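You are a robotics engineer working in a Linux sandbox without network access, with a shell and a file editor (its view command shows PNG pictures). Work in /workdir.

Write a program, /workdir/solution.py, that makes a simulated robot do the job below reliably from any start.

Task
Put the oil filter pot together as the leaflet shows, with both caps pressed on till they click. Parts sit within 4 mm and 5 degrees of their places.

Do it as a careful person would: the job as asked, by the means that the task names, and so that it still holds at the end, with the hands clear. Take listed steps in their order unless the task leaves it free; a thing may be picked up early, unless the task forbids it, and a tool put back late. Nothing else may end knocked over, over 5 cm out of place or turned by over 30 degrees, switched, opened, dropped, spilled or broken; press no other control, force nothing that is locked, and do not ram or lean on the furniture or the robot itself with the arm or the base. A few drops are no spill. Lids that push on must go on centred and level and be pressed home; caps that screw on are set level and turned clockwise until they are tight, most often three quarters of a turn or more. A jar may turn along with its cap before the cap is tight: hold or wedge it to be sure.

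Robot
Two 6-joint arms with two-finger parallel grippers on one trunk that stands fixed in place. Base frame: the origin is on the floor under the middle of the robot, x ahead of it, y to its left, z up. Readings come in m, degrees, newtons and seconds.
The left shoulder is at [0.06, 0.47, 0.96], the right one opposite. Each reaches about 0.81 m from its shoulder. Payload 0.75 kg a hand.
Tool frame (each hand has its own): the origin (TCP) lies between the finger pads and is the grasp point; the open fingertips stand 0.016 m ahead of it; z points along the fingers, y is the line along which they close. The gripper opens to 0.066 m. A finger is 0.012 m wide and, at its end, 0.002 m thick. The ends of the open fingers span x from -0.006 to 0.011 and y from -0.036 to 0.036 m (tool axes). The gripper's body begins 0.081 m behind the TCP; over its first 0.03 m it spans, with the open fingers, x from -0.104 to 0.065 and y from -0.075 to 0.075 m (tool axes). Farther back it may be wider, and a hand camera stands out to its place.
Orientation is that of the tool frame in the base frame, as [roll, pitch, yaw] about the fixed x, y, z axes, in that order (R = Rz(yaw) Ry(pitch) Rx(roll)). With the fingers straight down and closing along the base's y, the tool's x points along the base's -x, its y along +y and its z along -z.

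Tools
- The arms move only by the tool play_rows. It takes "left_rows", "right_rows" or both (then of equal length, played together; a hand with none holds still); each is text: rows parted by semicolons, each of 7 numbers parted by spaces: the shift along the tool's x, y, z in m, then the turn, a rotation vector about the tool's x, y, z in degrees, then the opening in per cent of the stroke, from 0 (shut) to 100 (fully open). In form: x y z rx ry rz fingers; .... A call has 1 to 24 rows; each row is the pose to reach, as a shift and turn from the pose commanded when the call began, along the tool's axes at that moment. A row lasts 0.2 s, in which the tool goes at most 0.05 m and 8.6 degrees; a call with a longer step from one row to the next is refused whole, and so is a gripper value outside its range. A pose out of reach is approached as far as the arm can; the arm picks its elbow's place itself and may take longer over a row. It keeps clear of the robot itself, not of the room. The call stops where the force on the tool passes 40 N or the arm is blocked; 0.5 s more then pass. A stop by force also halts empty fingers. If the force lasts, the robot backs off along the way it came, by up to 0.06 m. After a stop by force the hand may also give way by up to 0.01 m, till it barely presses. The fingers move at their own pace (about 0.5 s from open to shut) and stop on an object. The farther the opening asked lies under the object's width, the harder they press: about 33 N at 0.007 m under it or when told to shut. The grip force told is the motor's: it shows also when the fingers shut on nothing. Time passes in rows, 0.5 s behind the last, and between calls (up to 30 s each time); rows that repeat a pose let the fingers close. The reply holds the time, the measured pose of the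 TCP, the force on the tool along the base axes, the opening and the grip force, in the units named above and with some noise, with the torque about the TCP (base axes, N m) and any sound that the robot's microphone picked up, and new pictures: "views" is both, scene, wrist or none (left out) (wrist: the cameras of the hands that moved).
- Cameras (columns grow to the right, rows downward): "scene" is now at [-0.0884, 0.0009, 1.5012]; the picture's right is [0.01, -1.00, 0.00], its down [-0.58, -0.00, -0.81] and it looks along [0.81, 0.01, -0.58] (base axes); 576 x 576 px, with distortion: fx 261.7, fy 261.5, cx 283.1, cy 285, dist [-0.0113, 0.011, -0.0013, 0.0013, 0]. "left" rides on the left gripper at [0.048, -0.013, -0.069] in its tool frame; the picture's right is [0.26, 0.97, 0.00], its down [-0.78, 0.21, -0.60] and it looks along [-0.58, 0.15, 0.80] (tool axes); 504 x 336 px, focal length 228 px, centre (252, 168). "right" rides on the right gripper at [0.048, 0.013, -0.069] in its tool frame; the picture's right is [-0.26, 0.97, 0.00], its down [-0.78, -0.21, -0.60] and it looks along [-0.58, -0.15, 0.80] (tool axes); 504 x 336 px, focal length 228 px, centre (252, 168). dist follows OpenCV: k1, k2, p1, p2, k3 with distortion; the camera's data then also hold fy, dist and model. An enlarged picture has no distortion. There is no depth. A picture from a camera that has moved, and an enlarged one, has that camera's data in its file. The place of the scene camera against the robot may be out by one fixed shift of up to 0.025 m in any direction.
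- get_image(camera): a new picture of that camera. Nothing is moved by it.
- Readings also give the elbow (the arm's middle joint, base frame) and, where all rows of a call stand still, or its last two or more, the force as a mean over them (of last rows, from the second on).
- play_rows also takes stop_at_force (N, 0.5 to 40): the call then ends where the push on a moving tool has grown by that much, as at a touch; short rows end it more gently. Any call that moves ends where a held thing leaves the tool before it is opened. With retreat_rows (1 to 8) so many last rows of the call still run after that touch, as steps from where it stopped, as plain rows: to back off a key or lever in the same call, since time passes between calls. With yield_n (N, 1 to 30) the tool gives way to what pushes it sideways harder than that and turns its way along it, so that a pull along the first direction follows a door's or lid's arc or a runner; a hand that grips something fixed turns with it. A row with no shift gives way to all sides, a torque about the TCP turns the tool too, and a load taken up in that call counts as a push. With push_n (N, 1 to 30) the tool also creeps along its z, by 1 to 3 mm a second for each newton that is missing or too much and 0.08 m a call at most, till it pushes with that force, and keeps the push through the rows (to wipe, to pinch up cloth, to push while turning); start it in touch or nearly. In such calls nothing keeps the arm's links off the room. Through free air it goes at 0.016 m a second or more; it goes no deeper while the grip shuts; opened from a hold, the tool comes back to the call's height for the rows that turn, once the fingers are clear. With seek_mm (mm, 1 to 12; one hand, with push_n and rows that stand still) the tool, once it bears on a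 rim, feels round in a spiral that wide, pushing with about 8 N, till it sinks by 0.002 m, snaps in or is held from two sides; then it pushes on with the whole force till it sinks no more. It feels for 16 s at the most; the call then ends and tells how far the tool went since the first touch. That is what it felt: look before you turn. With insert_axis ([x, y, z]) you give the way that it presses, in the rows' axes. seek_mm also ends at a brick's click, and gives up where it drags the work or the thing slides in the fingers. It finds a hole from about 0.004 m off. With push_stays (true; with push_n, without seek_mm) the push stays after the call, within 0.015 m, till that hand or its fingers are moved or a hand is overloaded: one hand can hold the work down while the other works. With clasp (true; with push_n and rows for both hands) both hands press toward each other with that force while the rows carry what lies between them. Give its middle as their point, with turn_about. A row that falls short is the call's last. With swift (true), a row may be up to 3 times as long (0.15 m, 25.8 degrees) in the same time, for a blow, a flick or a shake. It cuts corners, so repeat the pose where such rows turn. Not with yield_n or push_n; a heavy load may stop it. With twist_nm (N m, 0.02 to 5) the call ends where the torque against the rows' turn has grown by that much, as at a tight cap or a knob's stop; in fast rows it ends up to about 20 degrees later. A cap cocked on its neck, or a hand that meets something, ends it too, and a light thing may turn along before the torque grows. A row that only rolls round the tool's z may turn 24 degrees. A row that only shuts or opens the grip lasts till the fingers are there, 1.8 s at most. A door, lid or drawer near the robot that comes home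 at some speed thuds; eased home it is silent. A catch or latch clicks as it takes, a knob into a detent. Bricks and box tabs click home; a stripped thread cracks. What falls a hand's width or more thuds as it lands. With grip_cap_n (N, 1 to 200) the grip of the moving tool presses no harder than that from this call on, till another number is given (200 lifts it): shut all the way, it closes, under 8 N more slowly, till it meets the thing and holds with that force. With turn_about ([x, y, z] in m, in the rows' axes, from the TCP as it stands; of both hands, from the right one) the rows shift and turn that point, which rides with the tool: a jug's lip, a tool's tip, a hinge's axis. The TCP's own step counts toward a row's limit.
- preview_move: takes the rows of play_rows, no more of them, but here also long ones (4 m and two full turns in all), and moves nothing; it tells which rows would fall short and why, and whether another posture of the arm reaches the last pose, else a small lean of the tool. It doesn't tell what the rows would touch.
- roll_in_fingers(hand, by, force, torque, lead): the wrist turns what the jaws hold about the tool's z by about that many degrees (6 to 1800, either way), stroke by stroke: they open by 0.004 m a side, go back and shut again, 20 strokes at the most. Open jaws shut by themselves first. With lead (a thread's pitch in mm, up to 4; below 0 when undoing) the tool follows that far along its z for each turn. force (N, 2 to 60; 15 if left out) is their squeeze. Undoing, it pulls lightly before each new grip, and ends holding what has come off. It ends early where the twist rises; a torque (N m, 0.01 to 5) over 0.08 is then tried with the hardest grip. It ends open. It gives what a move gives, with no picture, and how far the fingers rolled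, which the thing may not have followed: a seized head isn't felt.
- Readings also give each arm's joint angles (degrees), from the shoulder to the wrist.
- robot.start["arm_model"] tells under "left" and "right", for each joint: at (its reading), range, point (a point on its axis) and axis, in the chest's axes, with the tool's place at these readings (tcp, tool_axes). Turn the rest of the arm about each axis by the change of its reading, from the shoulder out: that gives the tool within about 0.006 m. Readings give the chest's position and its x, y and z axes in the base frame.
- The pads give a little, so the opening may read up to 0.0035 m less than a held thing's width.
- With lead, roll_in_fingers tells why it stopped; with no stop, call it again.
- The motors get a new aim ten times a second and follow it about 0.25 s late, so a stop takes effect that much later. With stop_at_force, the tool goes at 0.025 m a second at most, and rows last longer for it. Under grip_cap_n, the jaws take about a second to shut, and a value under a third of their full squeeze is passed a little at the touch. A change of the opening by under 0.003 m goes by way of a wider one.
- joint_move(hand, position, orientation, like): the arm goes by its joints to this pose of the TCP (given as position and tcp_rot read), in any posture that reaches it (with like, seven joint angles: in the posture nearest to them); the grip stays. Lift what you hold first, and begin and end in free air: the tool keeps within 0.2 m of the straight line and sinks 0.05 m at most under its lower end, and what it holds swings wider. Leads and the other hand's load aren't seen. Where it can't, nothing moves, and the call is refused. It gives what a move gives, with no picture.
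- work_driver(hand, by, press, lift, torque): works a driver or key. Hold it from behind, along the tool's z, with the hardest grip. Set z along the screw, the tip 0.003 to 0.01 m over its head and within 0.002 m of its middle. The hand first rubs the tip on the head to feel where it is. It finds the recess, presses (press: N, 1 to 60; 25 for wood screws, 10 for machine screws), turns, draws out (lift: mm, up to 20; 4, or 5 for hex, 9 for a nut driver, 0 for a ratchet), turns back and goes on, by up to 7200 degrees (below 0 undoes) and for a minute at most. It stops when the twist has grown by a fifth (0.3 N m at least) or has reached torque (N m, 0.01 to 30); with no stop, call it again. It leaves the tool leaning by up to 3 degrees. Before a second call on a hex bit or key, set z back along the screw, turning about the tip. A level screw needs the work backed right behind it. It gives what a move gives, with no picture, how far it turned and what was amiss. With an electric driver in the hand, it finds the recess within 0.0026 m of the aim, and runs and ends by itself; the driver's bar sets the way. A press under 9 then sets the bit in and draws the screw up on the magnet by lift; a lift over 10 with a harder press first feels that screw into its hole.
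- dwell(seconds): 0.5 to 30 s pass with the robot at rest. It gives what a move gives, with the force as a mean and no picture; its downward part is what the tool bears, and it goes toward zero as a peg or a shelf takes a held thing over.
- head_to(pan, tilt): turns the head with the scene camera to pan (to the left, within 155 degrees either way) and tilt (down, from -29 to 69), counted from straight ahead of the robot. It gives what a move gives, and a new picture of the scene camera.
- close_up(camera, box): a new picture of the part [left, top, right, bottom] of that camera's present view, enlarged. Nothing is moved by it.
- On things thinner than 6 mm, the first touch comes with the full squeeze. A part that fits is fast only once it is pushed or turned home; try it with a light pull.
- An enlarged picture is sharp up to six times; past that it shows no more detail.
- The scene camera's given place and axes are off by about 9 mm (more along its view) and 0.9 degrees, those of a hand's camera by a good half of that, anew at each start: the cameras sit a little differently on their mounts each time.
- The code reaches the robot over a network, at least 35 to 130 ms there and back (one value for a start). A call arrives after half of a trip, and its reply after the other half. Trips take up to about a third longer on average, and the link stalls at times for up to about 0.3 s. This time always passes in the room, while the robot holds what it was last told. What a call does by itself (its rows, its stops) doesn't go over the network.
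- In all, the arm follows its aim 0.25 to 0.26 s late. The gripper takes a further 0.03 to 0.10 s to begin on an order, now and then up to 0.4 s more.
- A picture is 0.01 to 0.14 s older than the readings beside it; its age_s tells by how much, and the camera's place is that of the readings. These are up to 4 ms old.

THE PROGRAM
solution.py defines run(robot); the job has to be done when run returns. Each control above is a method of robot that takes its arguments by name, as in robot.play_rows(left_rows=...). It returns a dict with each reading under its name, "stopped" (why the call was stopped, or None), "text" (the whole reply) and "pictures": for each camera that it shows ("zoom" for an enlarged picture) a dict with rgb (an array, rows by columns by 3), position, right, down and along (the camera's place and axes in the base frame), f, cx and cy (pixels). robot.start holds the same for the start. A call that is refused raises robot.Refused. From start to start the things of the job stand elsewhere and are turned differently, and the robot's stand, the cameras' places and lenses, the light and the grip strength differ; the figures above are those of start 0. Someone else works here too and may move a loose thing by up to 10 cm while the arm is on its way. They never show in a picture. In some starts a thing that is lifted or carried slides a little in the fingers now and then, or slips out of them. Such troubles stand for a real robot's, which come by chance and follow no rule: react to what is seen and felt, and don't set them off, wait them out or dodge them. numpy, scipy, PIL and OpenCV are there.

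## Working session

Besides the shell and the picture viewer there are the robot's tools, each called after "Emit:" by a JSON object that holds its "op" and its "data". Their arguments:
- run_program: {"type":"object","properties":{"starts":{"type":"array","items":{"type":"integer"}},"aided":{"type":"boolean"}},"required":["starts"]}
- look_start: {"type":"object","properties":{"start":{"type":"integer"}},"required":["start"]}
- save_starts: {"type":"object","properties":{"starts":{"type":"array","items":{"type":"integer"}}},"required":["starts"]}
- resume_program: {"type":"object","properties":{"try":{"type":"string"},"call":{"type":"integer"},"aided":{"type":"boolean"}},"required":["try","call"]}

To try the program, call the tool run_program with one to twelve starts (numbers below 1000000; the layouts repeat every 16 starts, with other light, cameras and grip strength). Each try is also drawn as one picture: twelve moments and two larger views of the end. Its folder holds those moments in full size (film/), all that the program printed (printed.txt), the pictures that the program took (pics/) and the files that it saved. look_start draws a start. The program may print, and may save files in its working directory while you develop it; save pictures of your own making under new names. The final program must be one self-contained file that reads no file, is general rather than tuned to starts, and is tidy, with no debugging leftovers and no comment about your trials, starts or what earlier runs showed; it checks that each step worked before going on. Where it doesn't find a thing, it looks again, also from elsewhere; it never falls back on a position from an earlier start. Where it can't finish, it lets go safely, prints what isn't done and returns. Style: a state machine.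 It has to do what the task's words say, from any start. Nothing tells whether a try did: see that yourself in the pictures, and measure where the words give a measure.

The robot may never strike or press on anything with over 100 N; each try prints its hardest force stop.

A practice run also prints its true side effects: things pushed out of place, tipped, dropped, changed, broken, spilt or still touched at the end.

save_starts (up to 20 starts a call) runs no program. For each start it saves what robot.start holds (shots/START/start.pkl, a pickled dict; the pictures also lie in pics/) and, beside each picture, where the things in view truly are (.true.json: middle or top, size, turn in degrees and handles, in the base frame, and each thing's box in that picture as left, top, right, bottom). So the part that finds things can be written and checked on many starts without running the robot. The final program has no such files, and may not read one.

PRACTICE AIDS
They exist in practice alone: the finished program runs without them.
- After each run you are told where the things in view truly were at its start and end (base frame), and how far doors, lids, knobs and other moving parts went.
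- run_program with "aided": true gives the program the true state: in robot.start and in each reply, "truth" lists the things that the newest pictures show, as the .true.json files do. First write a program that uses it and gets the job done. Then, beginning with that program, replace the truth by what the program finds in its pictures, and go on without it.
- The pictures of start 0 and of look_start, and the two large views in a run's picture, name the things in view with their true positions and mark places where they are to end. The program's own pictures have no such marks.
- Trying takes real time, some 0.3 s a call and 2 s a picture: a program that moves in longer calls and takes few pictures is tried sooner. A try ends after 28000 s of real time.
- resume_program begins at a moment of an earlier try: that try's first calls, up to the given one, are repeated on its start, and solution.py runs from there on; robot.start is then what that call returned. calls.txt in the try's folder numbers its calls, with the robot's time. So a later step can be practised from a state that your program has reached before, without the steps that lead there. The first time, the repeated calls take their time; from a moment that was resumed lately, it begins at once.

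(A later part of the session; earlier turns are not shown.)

View /tmp/a.png

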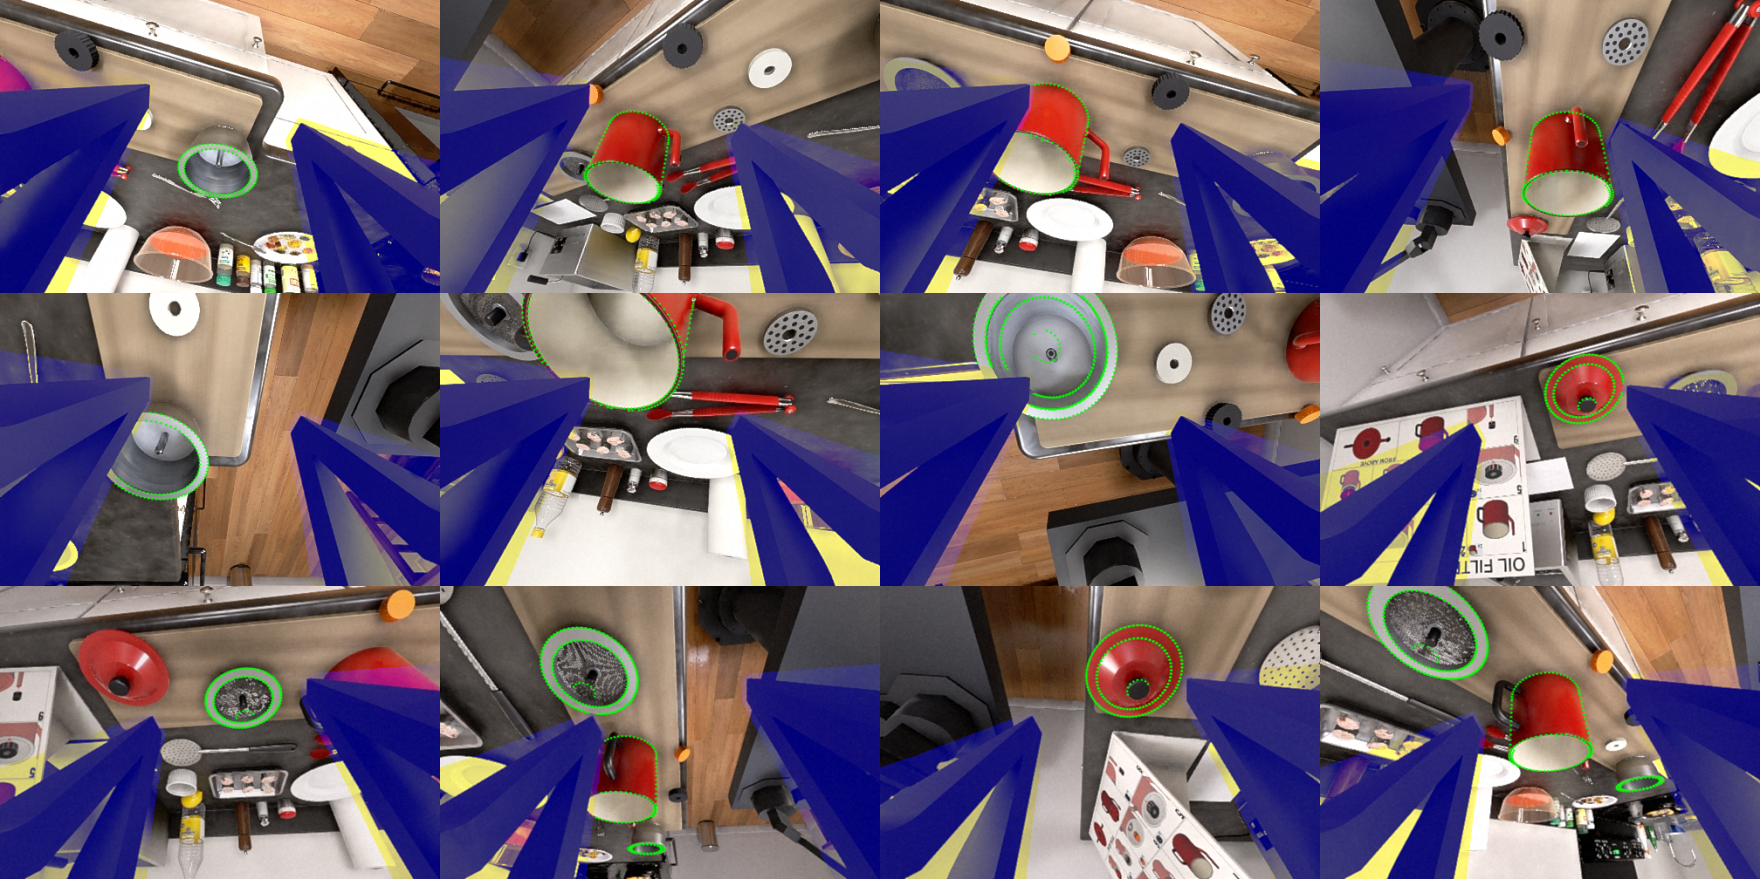

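```bash
cd /workdir && ls -la . src dev runs && cat src/10_geometry.py src/20_shapes.py
```

```text
.:
total 72
drwxr-xr-x  8 agent agent  4096 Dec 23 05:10 .
drwxr-xr-x 22 root  root   4096 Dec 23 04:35 ..
drwxr-xr-x  2 agent agent  4096 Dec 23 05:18 dev
-rw-r--r--  1 agent agent   671 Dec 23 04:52 mont.py
drwxr-xr-x  2 agent agent  4096 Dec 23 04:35 pics
drwxr-xr-x 12 agent agent  4096 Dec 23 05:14 runs
drwxr-xr-x 18 agent agent  4096 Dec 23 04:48 shots
-rw-r--r--  1 agent agent 25303 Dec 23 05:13 solution.py
drwxr-xr-x  2 agent agent  4096 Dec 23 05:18 src
drwxr-xr-x  3 agent agent  4096 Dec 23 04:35 start0
-rw-r--r--  1 agent agent   482 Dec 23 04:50 tab.py

dev:
total 84
drwxr-xr-x 2 agent agent 4096 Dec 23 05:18 .
drwxr-xr-x 8 agent agent 4096 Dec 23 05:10 ..
-rw-r--r-- 1 agent agent 4428 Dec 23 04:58 base.py
-rw-r--r-- 1 agent agent  918 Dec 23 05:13 devrun.py
-rw-r--r-- 1 agent agent 1159 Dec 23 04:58 e1.py
-rw-r--r-- 1 agent agent  491 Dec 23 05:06 e2.py
-rw-r--r-- 1 agent agent 1132 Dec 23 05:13 e3.py
-rw-r--r-- 1 agent agent  671 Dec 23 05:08 f1.py
-rw-r--r-- 1 agent agent 1044 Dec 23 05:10 f2.py
-rw-r--r-- 1 agent agent  420 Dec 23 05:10 f3.py
-rw-r--r-- 1 agent agent 2473 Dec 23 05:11 f4.py
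-rw-r--r-- 1 agent agent  861 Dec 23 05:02 g1.py
-rw-r--r-- 1 agent agent 2513 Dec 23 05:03 g2.py
-rw-r--r-- 1 agent agent  987 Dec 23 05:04 g3.py
-rw-r--r-- 1 agent agent 2155 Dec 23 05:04 g4.py
-rw-r--r-- 1 agent agent 1163 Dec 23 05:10 lib.py
-rwxr-xr-x 1 agent agent  134 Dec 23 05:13 mk.sh
-rw-r--r-- 1 agent agent  152 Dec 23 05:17 s1.py
-rw-r--r-- 1 agent agent 2445 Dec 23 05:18 s2.py
-rw-r--r-- 1 agent agent 2214 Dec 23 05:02 vis0.py

runs:
total 48
drwxr-xr-x 12 agent agent 4096 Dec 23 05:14 .
drwxr-xr-x  8 agent agent 4096 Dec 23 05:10 ..
drwxr-xr-x  3 agent agent 4096 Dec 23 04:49 002_start1
drwxr-xr-x  4 agent agent 4096 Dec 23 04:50 003_start0
drwxr-xr-x  4 agent agent 4096 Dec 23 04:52 004_start11
drwxr-xr-x  4 agent agent 4096 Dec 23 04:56 005_start3
drwxr-xr-x  4 agent agent 4096 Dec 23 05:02 006_start11
drwxr-xr-x  4 agent agent 4096 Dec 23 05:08 007_start0
drwxr-xr-x  4 agent agent 4096 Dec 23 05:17 008_start0
drwxr-xr-x  4 agent agent 4096 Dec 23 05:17 008_start10
drwxr-xr-x  4 agent agent 4096 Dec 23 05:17 008_start13
drwxr-xr-x  4 agent agent 4096 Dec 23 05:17 008_start9

src:
total 44
drwxr-xr-x 2 agent agent 4096 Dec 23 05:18 .
drwxr-xr-x 8 agent agent 4096 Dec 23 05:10 ..
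-rw-r--r-- 1 agent agent 2898 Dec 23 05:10 10_geometry.py
-rw-r--r-- 1 agent agent 6676 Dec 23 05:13 20_shapes.py
-rw-r--r-- 1 agent agent 8298 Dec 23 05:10 30_vision.py
-rw-r--r-- 1 agent agent 5381 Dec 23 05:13 40_arm.py
-rw-r--r-- 1 agent agent 3304 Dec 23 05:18 50_finding.py
from dataclasses import dataclass, field

import cv2
import numpy as np
from scipy.optimize import least_squares
from scipy.spatial.transform import Rotation

MM = 0.001
UP = np.array([0.0, 0.0, 1.0])
COUNTER_Z, BOARD_Z = 0.914, 0.926


# ---------------------------------------------------------------- geometry

def unit(v):
    return v / np.linalg.norm(v, axis=-1, keepdims=True)


def turn(vector):
    """Rotation matrix of a rotation vector in degrees."""
    return Rotation.from_rotvec(np.array(vector, float), degrees=True).as_matrix()


def turn_vector(matrix):
    return Rotation.from_matrix(matrix).as_rotvec(degrees=True)


def about_z(angle):
    c, s = np.cos(np.radians(angle)), np.sin(np.radians(angle))
    return np.array([[c, -s, 0], [s, c, 0], [0, 0, 1]])


def about_y(angle):
    c, s = np.cos(np.radians(angle)), np.sin(np.radians(angle))
    return np.array([[c, 0, s], [0, 1, 0], [-s, 0, c]])


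def turn_onto(a, b):
    """The smallest rotation that takes direction a to direction b."""
    axis = np.cross(a, b)
    sine = np.linalg.norm(axis)
    return turn(axis / sine * np.degrees(np.arctan2(sine, a @ b))) if sine > 1e-9 else np.eye(3)


def angle_between(a, b):
    return np.degrees(np.arctan2(np.linalg.norm(np.cross(a, b)), a @ b))


def bearing(v):
    return np.degrees(np.arctan2(v[1], v[0]))


def heading(angle):
    return about_z(angle)[:, 0]


def wrap(angle):
    return (angle + 180) % 360 - 180


def frame(position=(0, 0, 0), rotation=None):
    pose = np.eye(4)
    pose[:3, 3] = position
    if rotation is not None:
        pose[:3, :3] = rotation
    return pose


def inverse(pose):
    return frame(-pose[:3, :3].T @ pose[:3, 3], pose[:3, :3].T)


def apply(pose, points):
    return np.asarray(points) @ pose[:3, :3].T + pose[:3, 3]


def shifted(pose, shift):
    return frame(pose[:3, 3] + shift, pose[:3, :3])


def raised(pose, height):
    return shifted(pose, UP * height)


def blend(a, b, share):
    """The pose that lies the given share of the way from a to b."""
    rotation = turn(share * turn_vector(b[:3, :3] @ a[:3, :3].T)) @ a[:3, :3]
    return frame(a[:3, 3] + share * (b[:3, 3] - a[:3, 3]), rotation)


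def separation(a, b):
    """Distance and angle between two poses."""
    return np.linalg.norm(a[:3, 3] - b[:3, 3]), np.linalg.norm(turn_vector(a[:3, :3] @ b[:3, :3].T))


def span(limit, step):
    count = int(round(limit / step))
    return np.arange(-count, count + 1) * step


def lattice(*axes):
    return np.stack(np.meshgrid(*axes, indexing='ij'), -1).reshape(-1, len(axes))


def sample_line(a, b, count):
    """Points along a line, with its direction at each."""
    a, b = np.asarray(a, float), np.asarray(b, float)
    return a + (np.arange(count)[:, None] + 0.5) / count * (b - a), np.tile(unit(b - a), (count, 1))


def join(pieces):
    return tuple(np.concatenate(column) for column in zip(*pieces))


# ---------------------------------------------------------------- shapes of the parts and of the hands

class Shape:
    """A turned body, given in mm from the middle of its foot.

    profile is its section as (radius, height), rims are its circular edges, walls its upright cylinder faces as
    (radius, bottom, top), and tubes what sticks out of it as (from, to, radius).
    """

    CELL, BORDER = 0.5 * MM, 0.06

    def __init__(self, profile, rims, walls=(), tubes=()):
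        profile = np.array(profile) * MM
        self.radius, self.height = profile.max(0)
        self.rims = np.array(rims) * MM
        self.tubes = [(np.array(a) * MM, np.array(b) * MM, r * MM) for a, b, r in tubes]
        self.sides = [(UP * low * MM, UP * high * MM, r * MM) for r, low, high in walls] + self.tubes
        self.extent = max([self.radius] + [np.hypot(*b[:2]) + r for _, b, r in self.tubes])
        cells = (np.array([self.height + 2 * self.BORDER, self.radius + self.BORDER]) / self.CELL).astype(int)
        solid = np.zeros(cells, np.uint8)
        cv2.fillPoly(solid, [np.rint((profile + [0, self.BORDER]) / self.CELL).astype(np.int32)], 1)
        outside, inside = (cv2.distanceTransform(m, cv2.DIST_L2, 5) for m in (1 - solid, solid))
        self.depths = (outside - np.maximum(inside - 1, 0)) * self.CELL

    def distance(self, points):
        """Signed distance of points in the body's frame from its surface, true up to BORDER."""
        rows, columns = self.depths.shape
        row = np.clip(np.rint((points[..., 2] + self.BORDER) / self.CELL), 0, rows - 1).astype(int)
        column = np.clip(np.rint(np.hypot(points[..., 0], points[..., 1]) / self.CELL), 0, columns - 1).astype(int)
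        distance = self.depths[row, column]
        for a, b, radius in self.tubes:
            share = np.clip((points - a) @ (b - a) / ((b - a) @ (b - a)), 0, 1)
            distance = np.minimum(distance, np.linalg.norm(points - a - share[..., None] * (b - a), axis=-1) - radius)
        return distance

    def blocks(self, points, eye, slack):
        """Which points the body hides from an eye, all in the body's frame."""
        rays, ball = unit(eye - points), np.hypot(self.extent, self.height / 2)
        to_middle = UP * self.height / 2 - points
        nearest = (to_middle * rays).sum(1)
        near = (to_middle ** 2).sum(1) - nearest ** 2 < ball ** 2
        steps = np.clip(nearest[near, None] + span(ball, 1.2 * MM), 0, np.linalg.norm(eye - points[near], axis=1)[:, None])
        blocked = np.zeros(len(points), bool)
        blocked[near] = (self.distance(points[near, None] + steps[..., None] * rays[near, None]) < slack).any(1)
        return blocked

    def edges(self, eye, spacing):
        """Points on the rims and on the outlines of the round faces as seen from an eye, with their directions."""
        pieces = []
        for radius, height in self.rims:
            angles = np.linspace(0, 2 * np.pi, int(np.clip(2 * np.pi * radius / spacing, 12, 100)), endpoint=False)
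            c, s = np.cos(angles), np.sin(angles)
            pieces.append((np.column_stack([radius * c, radius * s, height + 0 * c]), np.column_stack([-s, c, 0 * c])))
        for a, b, radius in self.sides:
            axis = unit(b - a)
            toward = eye - a - (eye - a) @ axis * axis
            cosine = radius / np.linalg.norm(toward)
            count = int(min(np.linalg.norm(np.cross(b - a, unit(eye - a))) / spacing, 15))
            for side in (1, -1) if cosine < 0.9 and count else ():
                out = radius * (cosine * unit(toward) + side * np.sqrt(1 - cosine ** 2) * np.cross(axis, unit(toward)))
                pieces.append(sample_line(a + out, b + out, count))
        points, tangents = join(pieces)
        free = ~self.blocks(points, eye, -0.4 * MM)
        return points[free], tangents[free]


def ring(height, hole=7.0):
    return Shape([(hole, 0), (27, 0), (27, height), (hole, height)], [(27, height), (27, 0), (hole, height)],
                 [(27, 0, height)])


def cap(radius, height):
    return Shape([(0, 0), (radius, 0), (radius, height), (0, height)], [(radius, height), (radius, 0)],
                 [(radius, 0, height)])


SHAPES = {
    'pot': Shape([(0, 0), (65, 0), (65, 125), (62, 125), (62, 3), (0, 3)], [(62, 124), (66, 123.5), (65, 1)],
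                 [(65, 5, 118)]),
    'bowl': Shape([(0, 0), (53, 0), (60, 34), (60, 69), (69, 69), (69, 72), (58.4, 72), (58.4, 34), (51, 3), (5.5, 3),
                   (5.5, 52.5), (0, 52.5)], [(69, 72), (58.4, 72)]),
    'support disc': ring(9),
    'felt ring': ring(10),
    'cartridge': ring(18),
    'clamp cap': cap(17, 14),
    'strainer': Shape([(0, 0), (53, 0), (57, 13.5), (69, 13.5), (69, 16.5), (54.4, 16.5), (51, 2), (6, 2), (6, 30),
                       (0, 30)], [(69, 16.5), (54.4, 16.5)]),
    'lid': Shape([(0, 0), (53, 0), (53, 7), (69, 7), (69, 10), (53.6, 10), (34, 30), (8, 33), (8, 39), (14.5, 39),
                  (14.5, 51), (0, 51)], [(69, 10), (53.6, 10), (14.4, 49)]),
    'spout cap': cap(11.5, 18),
}

# A finger's sections in the tool frame: z, least and most x, and how far its two faces lie outside the opening.
FINGER = np.array([(16, -2, 8, 0, 2.5), (-20, -15, 21, 2, 17.6), (-35, -22, 28, 3, 23), (-46, -29, 35, 4, 27),
                   (-64, -29, 35, 4, 28), (-81, -16, 22, 4, 28)]) * MM
# The boxes of the hand's body: rail, camera, housing and wrist.
HAND_BOXES = np.array([[(-30, 35), (-75, 75), (-112, -81)], [(36, 65), (-27, 27), (-88, -58)],
                       [(-104, -45), (-25, 25), (-145, -81)], [(-40, 40), (-40, 40), (-230, -112)]]) * MM
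PINCH_X, TIP_Z = 2.8 * MM, 16 * MM


def finger_corners(gap, side):
    """The four corners of each section of one finger."""
    return np.array([[(x, side * (gap / 2 + t), z) for x, t in ((x0, t0), (x1, t0), (x1, t1), (x0, t1))]
                     for z, x0, x1, t0, t1 in FINGER])


def finger_outline(gap):
    """The straight edges by which the hand's camera sees the fingertips."""
    pieces = []
    for side in (1, -1):
        near, far, inner, corner, outer = np.array(
            [(7.7, 0, 16), (-2, 0, 16), (-14.8, 3.6, -20), (7.7, 2.3, 16), (15.3, 17.6, -20)]) * MM + [0, gap / 2, 0]
        flip = np.array([1, side, 1])
        pieces += [sample_line(a * flip, b * flip, n) for a, b, n in ((near, far, 8), (far, inner, 20), (corner, outer, 20))]
    return join(pieces)


def hand_pieces(gap):
    """The hand as convex bodies, each given by its corners."""
    fingers = [finger_corners(gap, side) for side in (1, -1)]
    return [f[i:i + 2].reshape(-1, 3) for f in fingers for i in range(len(f) - 1)] + [lattice(*box) for box in HAND_BOXES]
```

```bash
cd /workdir && cat src/30_vision.py src/40_arm.py
```

```text
# ---------------------------------------------------------------- pictures

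def camera_pose(picture):
    u, _, vt = np.linalg.svd(np.column_stack([picture['right'], picture['down'], picture['along']]))
    return frame(picture['position'], u @ vt)


class View:
    """A picture with its camera's pose, its colour gradients and a mask of what the robot hides."""

    BINS = 12

    def __init__(self, rgb, focal, centre, pose):
        self.rgb, self.focal, self.centre, self.pose = rgb, focal, np.asarray(centre, float), pose
        self.size = np.array(rgb.shape[1::-1])
        tone = cv2.GaussianBlur(np.sqrt(rgb.astype(np.float32) / 255 + 0.02), (0, 0), 1.1)
        self.gx = cv2.Sobel(tone, cv2.CV_32F, 1, 0, scale=1 / 8)
        self.gy = cv2.Sobel(tone, cv2.CV_32F, 0, 1, scale=1 / 8)
        self.grain = max(0.002, float(np.percentile(np.sqrt((self.gx ** 2 + self.gy ** 2).sum(2))[::3, ::3], 35)))
        self.hidden = np.zeros(rgb.shape[:2], np.uint8)
        self._maps = {}

    @classmethod
    def of(cls, picture, pose):
        return cls(picture['rgb'], picture['f'], (picture['cx'] - 0.5, picture['cy'] - 0.5), pose)

    @property
    def eye(self):
        return self.pose[:3, 3]

    def local(self, points):
        return (points - self.eye) @ self.pose[:3, :3]

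    def project(self, points):
        p = self.local(points)
        return self.centre + self.focal * p[..., :2] / np.maximum(p[..., 2:], 1e-3)

    def on_level(self, pixels, height):
        """Where the rays of these pixels meet a level plane."""
        rays = np.column_stack([(pixels - self.centre) / self.focal, np.ones(len(pixels))]) @ self.pose[:3, :3].T
        return self.eye + rays * ((height - self.eye[2]) / np.minimum(rays[:, 2:], -1e-3))

    def pixel_size(self, point):
        return self.local(point)[2] / self.focal

    def normals(self, points, tangents):
        pixels = self.project(points)
        along = unit(self.project(points + 1e-4 * tangents) - pixels + 1e-12)
        return pixels, np.stack([along[..., 1], -along[..., 0]], -1)

    def index(self, pixels):
        pixels = np.clip(np.rint(pixels), 0, self.size - 1).astype(np.int32)
        return pixels[..., 1], pixels[..., 0]

    def shows(self, pixels):
        within = ((pixels > 3) & (pixels < self.size - 4)).all(-1)
        return within & (self.hidden[self.index(pixels)] == 0)

    def colours(self, points):
        pixels = self.project(points)
        return self.rgb[self.index(pixels[self.shows(pixels)])].astype(float)

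    def hide(self, corners, margin=3):
        """Mask the convex body with these corners."""
        corners = corners[self.local(corners)[:, 2] > 0.004]
        if len(corners) > 2:
            hull = cv2.convexHull(np.clip(self.project(corners), -20000, 20000).astype(np.int32))
            cv2.fillConvexPoly(self.hidden, hull, 1)
            cv2.polylines(self.hidden, [hull], True, 1, 2 * margin + 1)

    def strength(self, slope):
        """How surely a gradient of this size is an edge, from 0 to 1."""
        excess = np.maximum(slope - 2 * self.grain, 0)
        return excess / (excess + 2 * self.grain)

    def edge_maps(self, slack):
        """For each direction, a map of the edges that lie within some pixels."""
        if slack not in self._maps:
            xx, yy, xy = (self.gx ** 2).sum(2), (self.gy ** 2).sum(2), (self.gx * self.gy).sum(2)
            direction, slope = 0.5 * np.arctan2(2 * xy, xx - yy), np.sqrt(xx + yy)
            u, v = np.meshgrid(*(np.arange(n, dtype=np.float32) for n in self.size))
            du, dv = np.cos(direction), np.sin(direction)
            crest = np.ones(slope.shape, bool)
            for side in (1, -1):
                crest &= slope >= cv2.remap(slope, u + side * du, v + side * dv, cv2.INTER_LINEAR)
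            sure = self.strength(slope) * crest * (self.hidden == 0)
            sure[:2] = sure[-2:] = sure[:, :2] = sure[:, -2:] = 0
            maps = []
            for k in range(self.BINS):
                agree = np.clip((np.cos(2 * (direction - k * np.pi / self.BINS)) - 0.7) / 0.2, 0, 1)
                near = cv2.dilate((sure * agree).astype(np.float32), np.ones((2 * slack + 1,) * 2, np.uint8))
                near = cv2.GaussianBlur(near, (0, 0), 0.4 + 0.4 * slack)
                maps.append(near - 0.7 * cv2.blur(near, (8 * slack + 9,) * 2))
            self._maps[slack] = np.stack(maps)
        return self._maps[slack]

    def edge_scores(self, points, tangents, shifts, slack):
        """How well an outline lies on edges after each of the shifts."""
        maps = self.edge_maps(slack)
        normals = self.normals(points + shifts.mean(0), tangents)[1]
        bins = np.rint(np.arctan2(normals[:, 1], normals[:, 0]) / np.pi * self.BINS).astype(int) % self.BINS
        scores = []
        for chunk in np.array_split(shifts, len(shifts) * len(points) // 200000 + 1):
            scores.append(maps[(bins, *self.index(self.project(points + chunk[:, None])))].mean(1))
        return np.concatenate(scores)

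    def nearest_edges(self, pixels, normals, reach):
        """Offset along each normal to the likeliest edge, and how sure that edge is."""
        steps = span(reach, 0.5)
        grid = (pixels[:, None] + steps[:, None] * normals[:, None]).astype(np.float32)
        gx, gy = (cv2.remap(g, grid[..., 0], grid[..., 1], cv2.INTER_CUBIC) for g in (self.gx, self.gy))
        nx, ny = normals[:, None, :1], normals[:, None, 1:]
        across = np.linalg.norm(gx * nx + gy * ny, axis=2)
        along = np.linalg.norm(gy * nx - gx * ny, axis=2)[:, 1:-1]
        before, middle, after = across[:, :-2], across[:, 1:-1], across[:, 2:]
        sure = self.strength(middle) * ((middle > before) & (middle >= after) & (middle > 2 * along))
        best = (np.arange(len(pixels)), (sure * np.exp(-2 * (steps[1:-1] / reach) ** 2)).argmax(1))
        bend = np.minimum(before[best] - 2 * middle[best] + after[best], -1e-9)
        return steps[1:-1][best[1]] + np.clip(0.25 * (before[best] - after[best]) / bend, -0.25, 0.25), sure[best]


@dataclass
class Fit:
    pose: np.ndarray
    support: float = 0.0
    seen: float = 0.0


def fit_outline(view, outline, start, expected, spread, reaches):
    """Move a body until its outline lies on the picture's edges.

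    outline(pose) gives the visible edge points and their directions in the body's frame, and the share of the
    whole outline that they make up. spread is how far the pose may lie from the expected one (m, degrees).
    """
    pose, stiffness = start.copy(), np.diag(1 / np.asarray(spread, float) ** 2)
    for reach in reaches:
        points, tangents, seen = outline(pose)
        if len(points) < 12:
            return Fit(pose)
        pixels, normals = view.normals(apply(pose, points), tangents @ pose[:3, :3].T)
        offsets, sure = view.nearest_edges(pixels, normals, reach)
        targets = pixels + offsets[:, None] * normals
        for _ in range(4):
            world = apply(pose, points)
            local = view.local(world)
            errors = ((view.project(world) - targets) * normals).sum(1)
            slant = -(normals * local[:, :2]).sum(1) / local[:, 2]
            pull = (np.column_stack([normals, slant]) * view.focal / local[:, 2:]) @ view.pose[:3, :3].T
            jacobian = np.hstack([pull, np.radians(np.cross(world - pose[:3, 3], pull))])
            weights = sure / (1 + (errors / max(0.5, reach / 4)) ** 2) * min(1, 60 / len(points)) / 0.5 ** 2
            away = np.r_[pose[:3, 3] - expected[:3, 3], turn_vector(pose[:3, :3] @ expected[:3, :3].T)]
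            step = -np.linalg.solve(jacobian.T @ (weights[:, None] * jacobian) + stiffness,
                                    jacobian.T @ (weights * errors) + stiffness @ away)
            pose = frame(pose[:3, 3] + step[:3], turn(step[3:]) @ pose[:3, :3])
    return Fit(pose, float(np.mean(np.minimum(1.6 * sure, 1) * np.exp(-(errors / 1.2) ** 2))), seen)


def peaks(places, scores, count, apart):
    """The best-scoring places, no two of them close together."""
    chosen = []
    for i in np.argsort(-scores)[:4000]:
        if all(np.linalg.norm(places[i] - places[j]) > apart for j in chosen):
            chosen.append(i)
            if len(chosen) == count:
                break
    return chosen


# ---------------------------------------------------------------- the arms

UPPER_ARM, FOREARM, WRIST_TO_TCP, CRANK = 0.3059, 0.3, 0.1997, 11.31
STROKE = 0.066
JOINT_LIMITS = np.array([(-172, -100, CRANK + 20, -172, 5, -172), (172, 68, 170, 172, 124, 172)])


def tool_rotation(azimuth, lean):
    """Fingers down, leaning toward the azimuth, with the camera on the opposite side."""
    return about_z(azimuth) @ about_y(180 - lean)


class Arm:
    """One arm. Poses are true ones: the errors of the joint readings and of the camera's mount are allowed for."""

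    def __init__(self, robot, side):
        self.robot, self.side = robot, side
        self.sign = -1 if side == 'left' else 1
        self.shoulder = np.array([0.06, -0.47 * self.sign, 0.96])
        self.reply = robot.start
        self.aim = self.reading
        self.given_mount = inverse(self.reading) @ camera_pose(robot.start['pictures'][side])
        self.mount = self.given_mount
        self.errors = np.zeros(9)
        self.opening = STROKE

    # -- kinematics

    def forward(self, joints):
        """The tool's pose and the elbow's place at these joint angles."""
        waist = about_z(self.sign * joints[0])
        elbow = self.shoulder + waist @ about_y(joints[1] + CRANK)[:, 2] * UPPER_ARM
        forearm = waist @ about_y(joints[1] + joints[2])
        tool = forearm @ about_z(self.sign * joints[3]) @ about_y(joints[4]) @ about_z(self.sign * joints[5])
        return frame(elbow + forearm[:, 2] * FOREARM + tool[:, 2] * WRIST_TO_TCP, tool), elbow

    def solve(self, pose):
        """Joint angles for a tool pose; out of reach, the elbow comes out straight."""
        wrist = pose[:3, 3] - WRIST_TO_TCP * pose[:3, 2] - self.shoulder
        span_ = min(np.linalg.norm(wrist), UPPER_ARM + FOREARM - 1e-6)
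        line = np.degrees(np.arctan2(np.hypot(*wrist[:2]), wrist[2]))
        upper, fore = (np.degrees(np.arccos(np.clip((a * a + span_ ** 2 - b * b) / (2 * a * span_), -1, 1)))
                       for a, b in ((UPPER_ARM, FOREARM), (FOREARM, UPPER_ARM)))
        m = (about_z(bearing(wrist)) @ about_y(line + fore)).T @ pose[:3, :3]
        return np.array([self.sign * bearing(wrist), line - upper - CRANK, upper + fore + CRANK,
                         self.sign * bearing(m[:2, 2]), np.degrees(np.arccos(np.clip(m[2, 2], -1, 1))),
                         self.sign * bearing((-m[2, 0], m[2, 1]))])

    def true_pose(self, joints, errors=None):
        errors = self.errors if errors is None else errors
        return shifted(self.forward(joints + errors[:6])[0], errors[6:])

    def joints_for(self, pose):
        """The joint readings at which the tool truly has this pose."""
        return self.solve(shifted(pose, -self.errors[6:])) - self.errors[:6]

    def leeway(self, pose):
        """How many degrees the joints stay inside their limits at this pose."""
        joints = self.joints_for(pose)
        stretch = joints[2] + min(self.errors[2], 0) - JOINT_LIMITS[0, 2]
        return min((joints - JOINT_LIMITS[0]).min(), (JOINT_LIMITS[1] - joints).min(), stretch)

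    # -- readings

    @property
    def reading(self):
        rotation = Rotation.from_euler('xyz', self.reply[f'{self.side}_tcp_rot'], degrees=True).as_matrix()
        return frame(self.reply[f'{self.side}_position'], rotation)

    @property
    def pose(self):
        return self.true_pose(self.solve(self.reading))

    @property
    def gap(self):
        return self.reply[f'{self.side}_finger_gap']

    def joints_at(self, picture):
        return self.solve(camera_pose(picture) @ inverse(self.given_mount))

    # -- motion

    def send(self, control, **arguments):
        self.reply = getattr(self.robot, control)(**arguments)
        if self.reply['stopped']:
            self.aim = self.reading
        return self.reply

    def play(self, aims, **options):
        """Go through these aims, which are poses as the readings give them, one row each."""
        for first in range(0, len(aims), 24):
            base, rows = inverse(self.aim), []
            for self.aim in aims[first:first + 24]:
                step = base @ self.aim
                numbers = (*step[:3, 3], *turn_vector(step[:3, :3]), 100 * self.opening / STROKE)
                rows.append(' '.join(f'{n:.5f}' for n in numbers))
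            if self.send('play_rows', **{f'{self.side}_rows': '; '.join(rows)}, **options)['stopped']:
                break
        return self.reply['stopped']

    def swing(self, joints, pace=1.0):
        """Move all joints evenly to these readings."""
        start = self.solve(self.aim)
        shares = np.linspace(0, 1, 41)
        way = [self.forward(start + s * (joints - start))[0] for s in shares]
        rows = sum(max(d / 0.04, a / 7.5) for d, a in map(separation, way, way[1:])) / pace
        count = int(np.ceil(rows * 1.1)) + 1
        return self.play([self.forward(start + (k + 1) / count * (joints - start))[0] for k in range(count)])

    def slide(self, aim, speed=0.1, **options):
        """Move the aim along a straight line."""
        distance, angle = separation(self.aim, aim)
        count = int(np.ceil(max(distance / (0.2 * speed), angle / 6, 1)))
        return self.play([blend(self.aim, aim, (k + 1) / count) for k in range(count)], **options)

    def aim_for(self, pose):
        return self.forward(self.joints_for(pose))[0]
```

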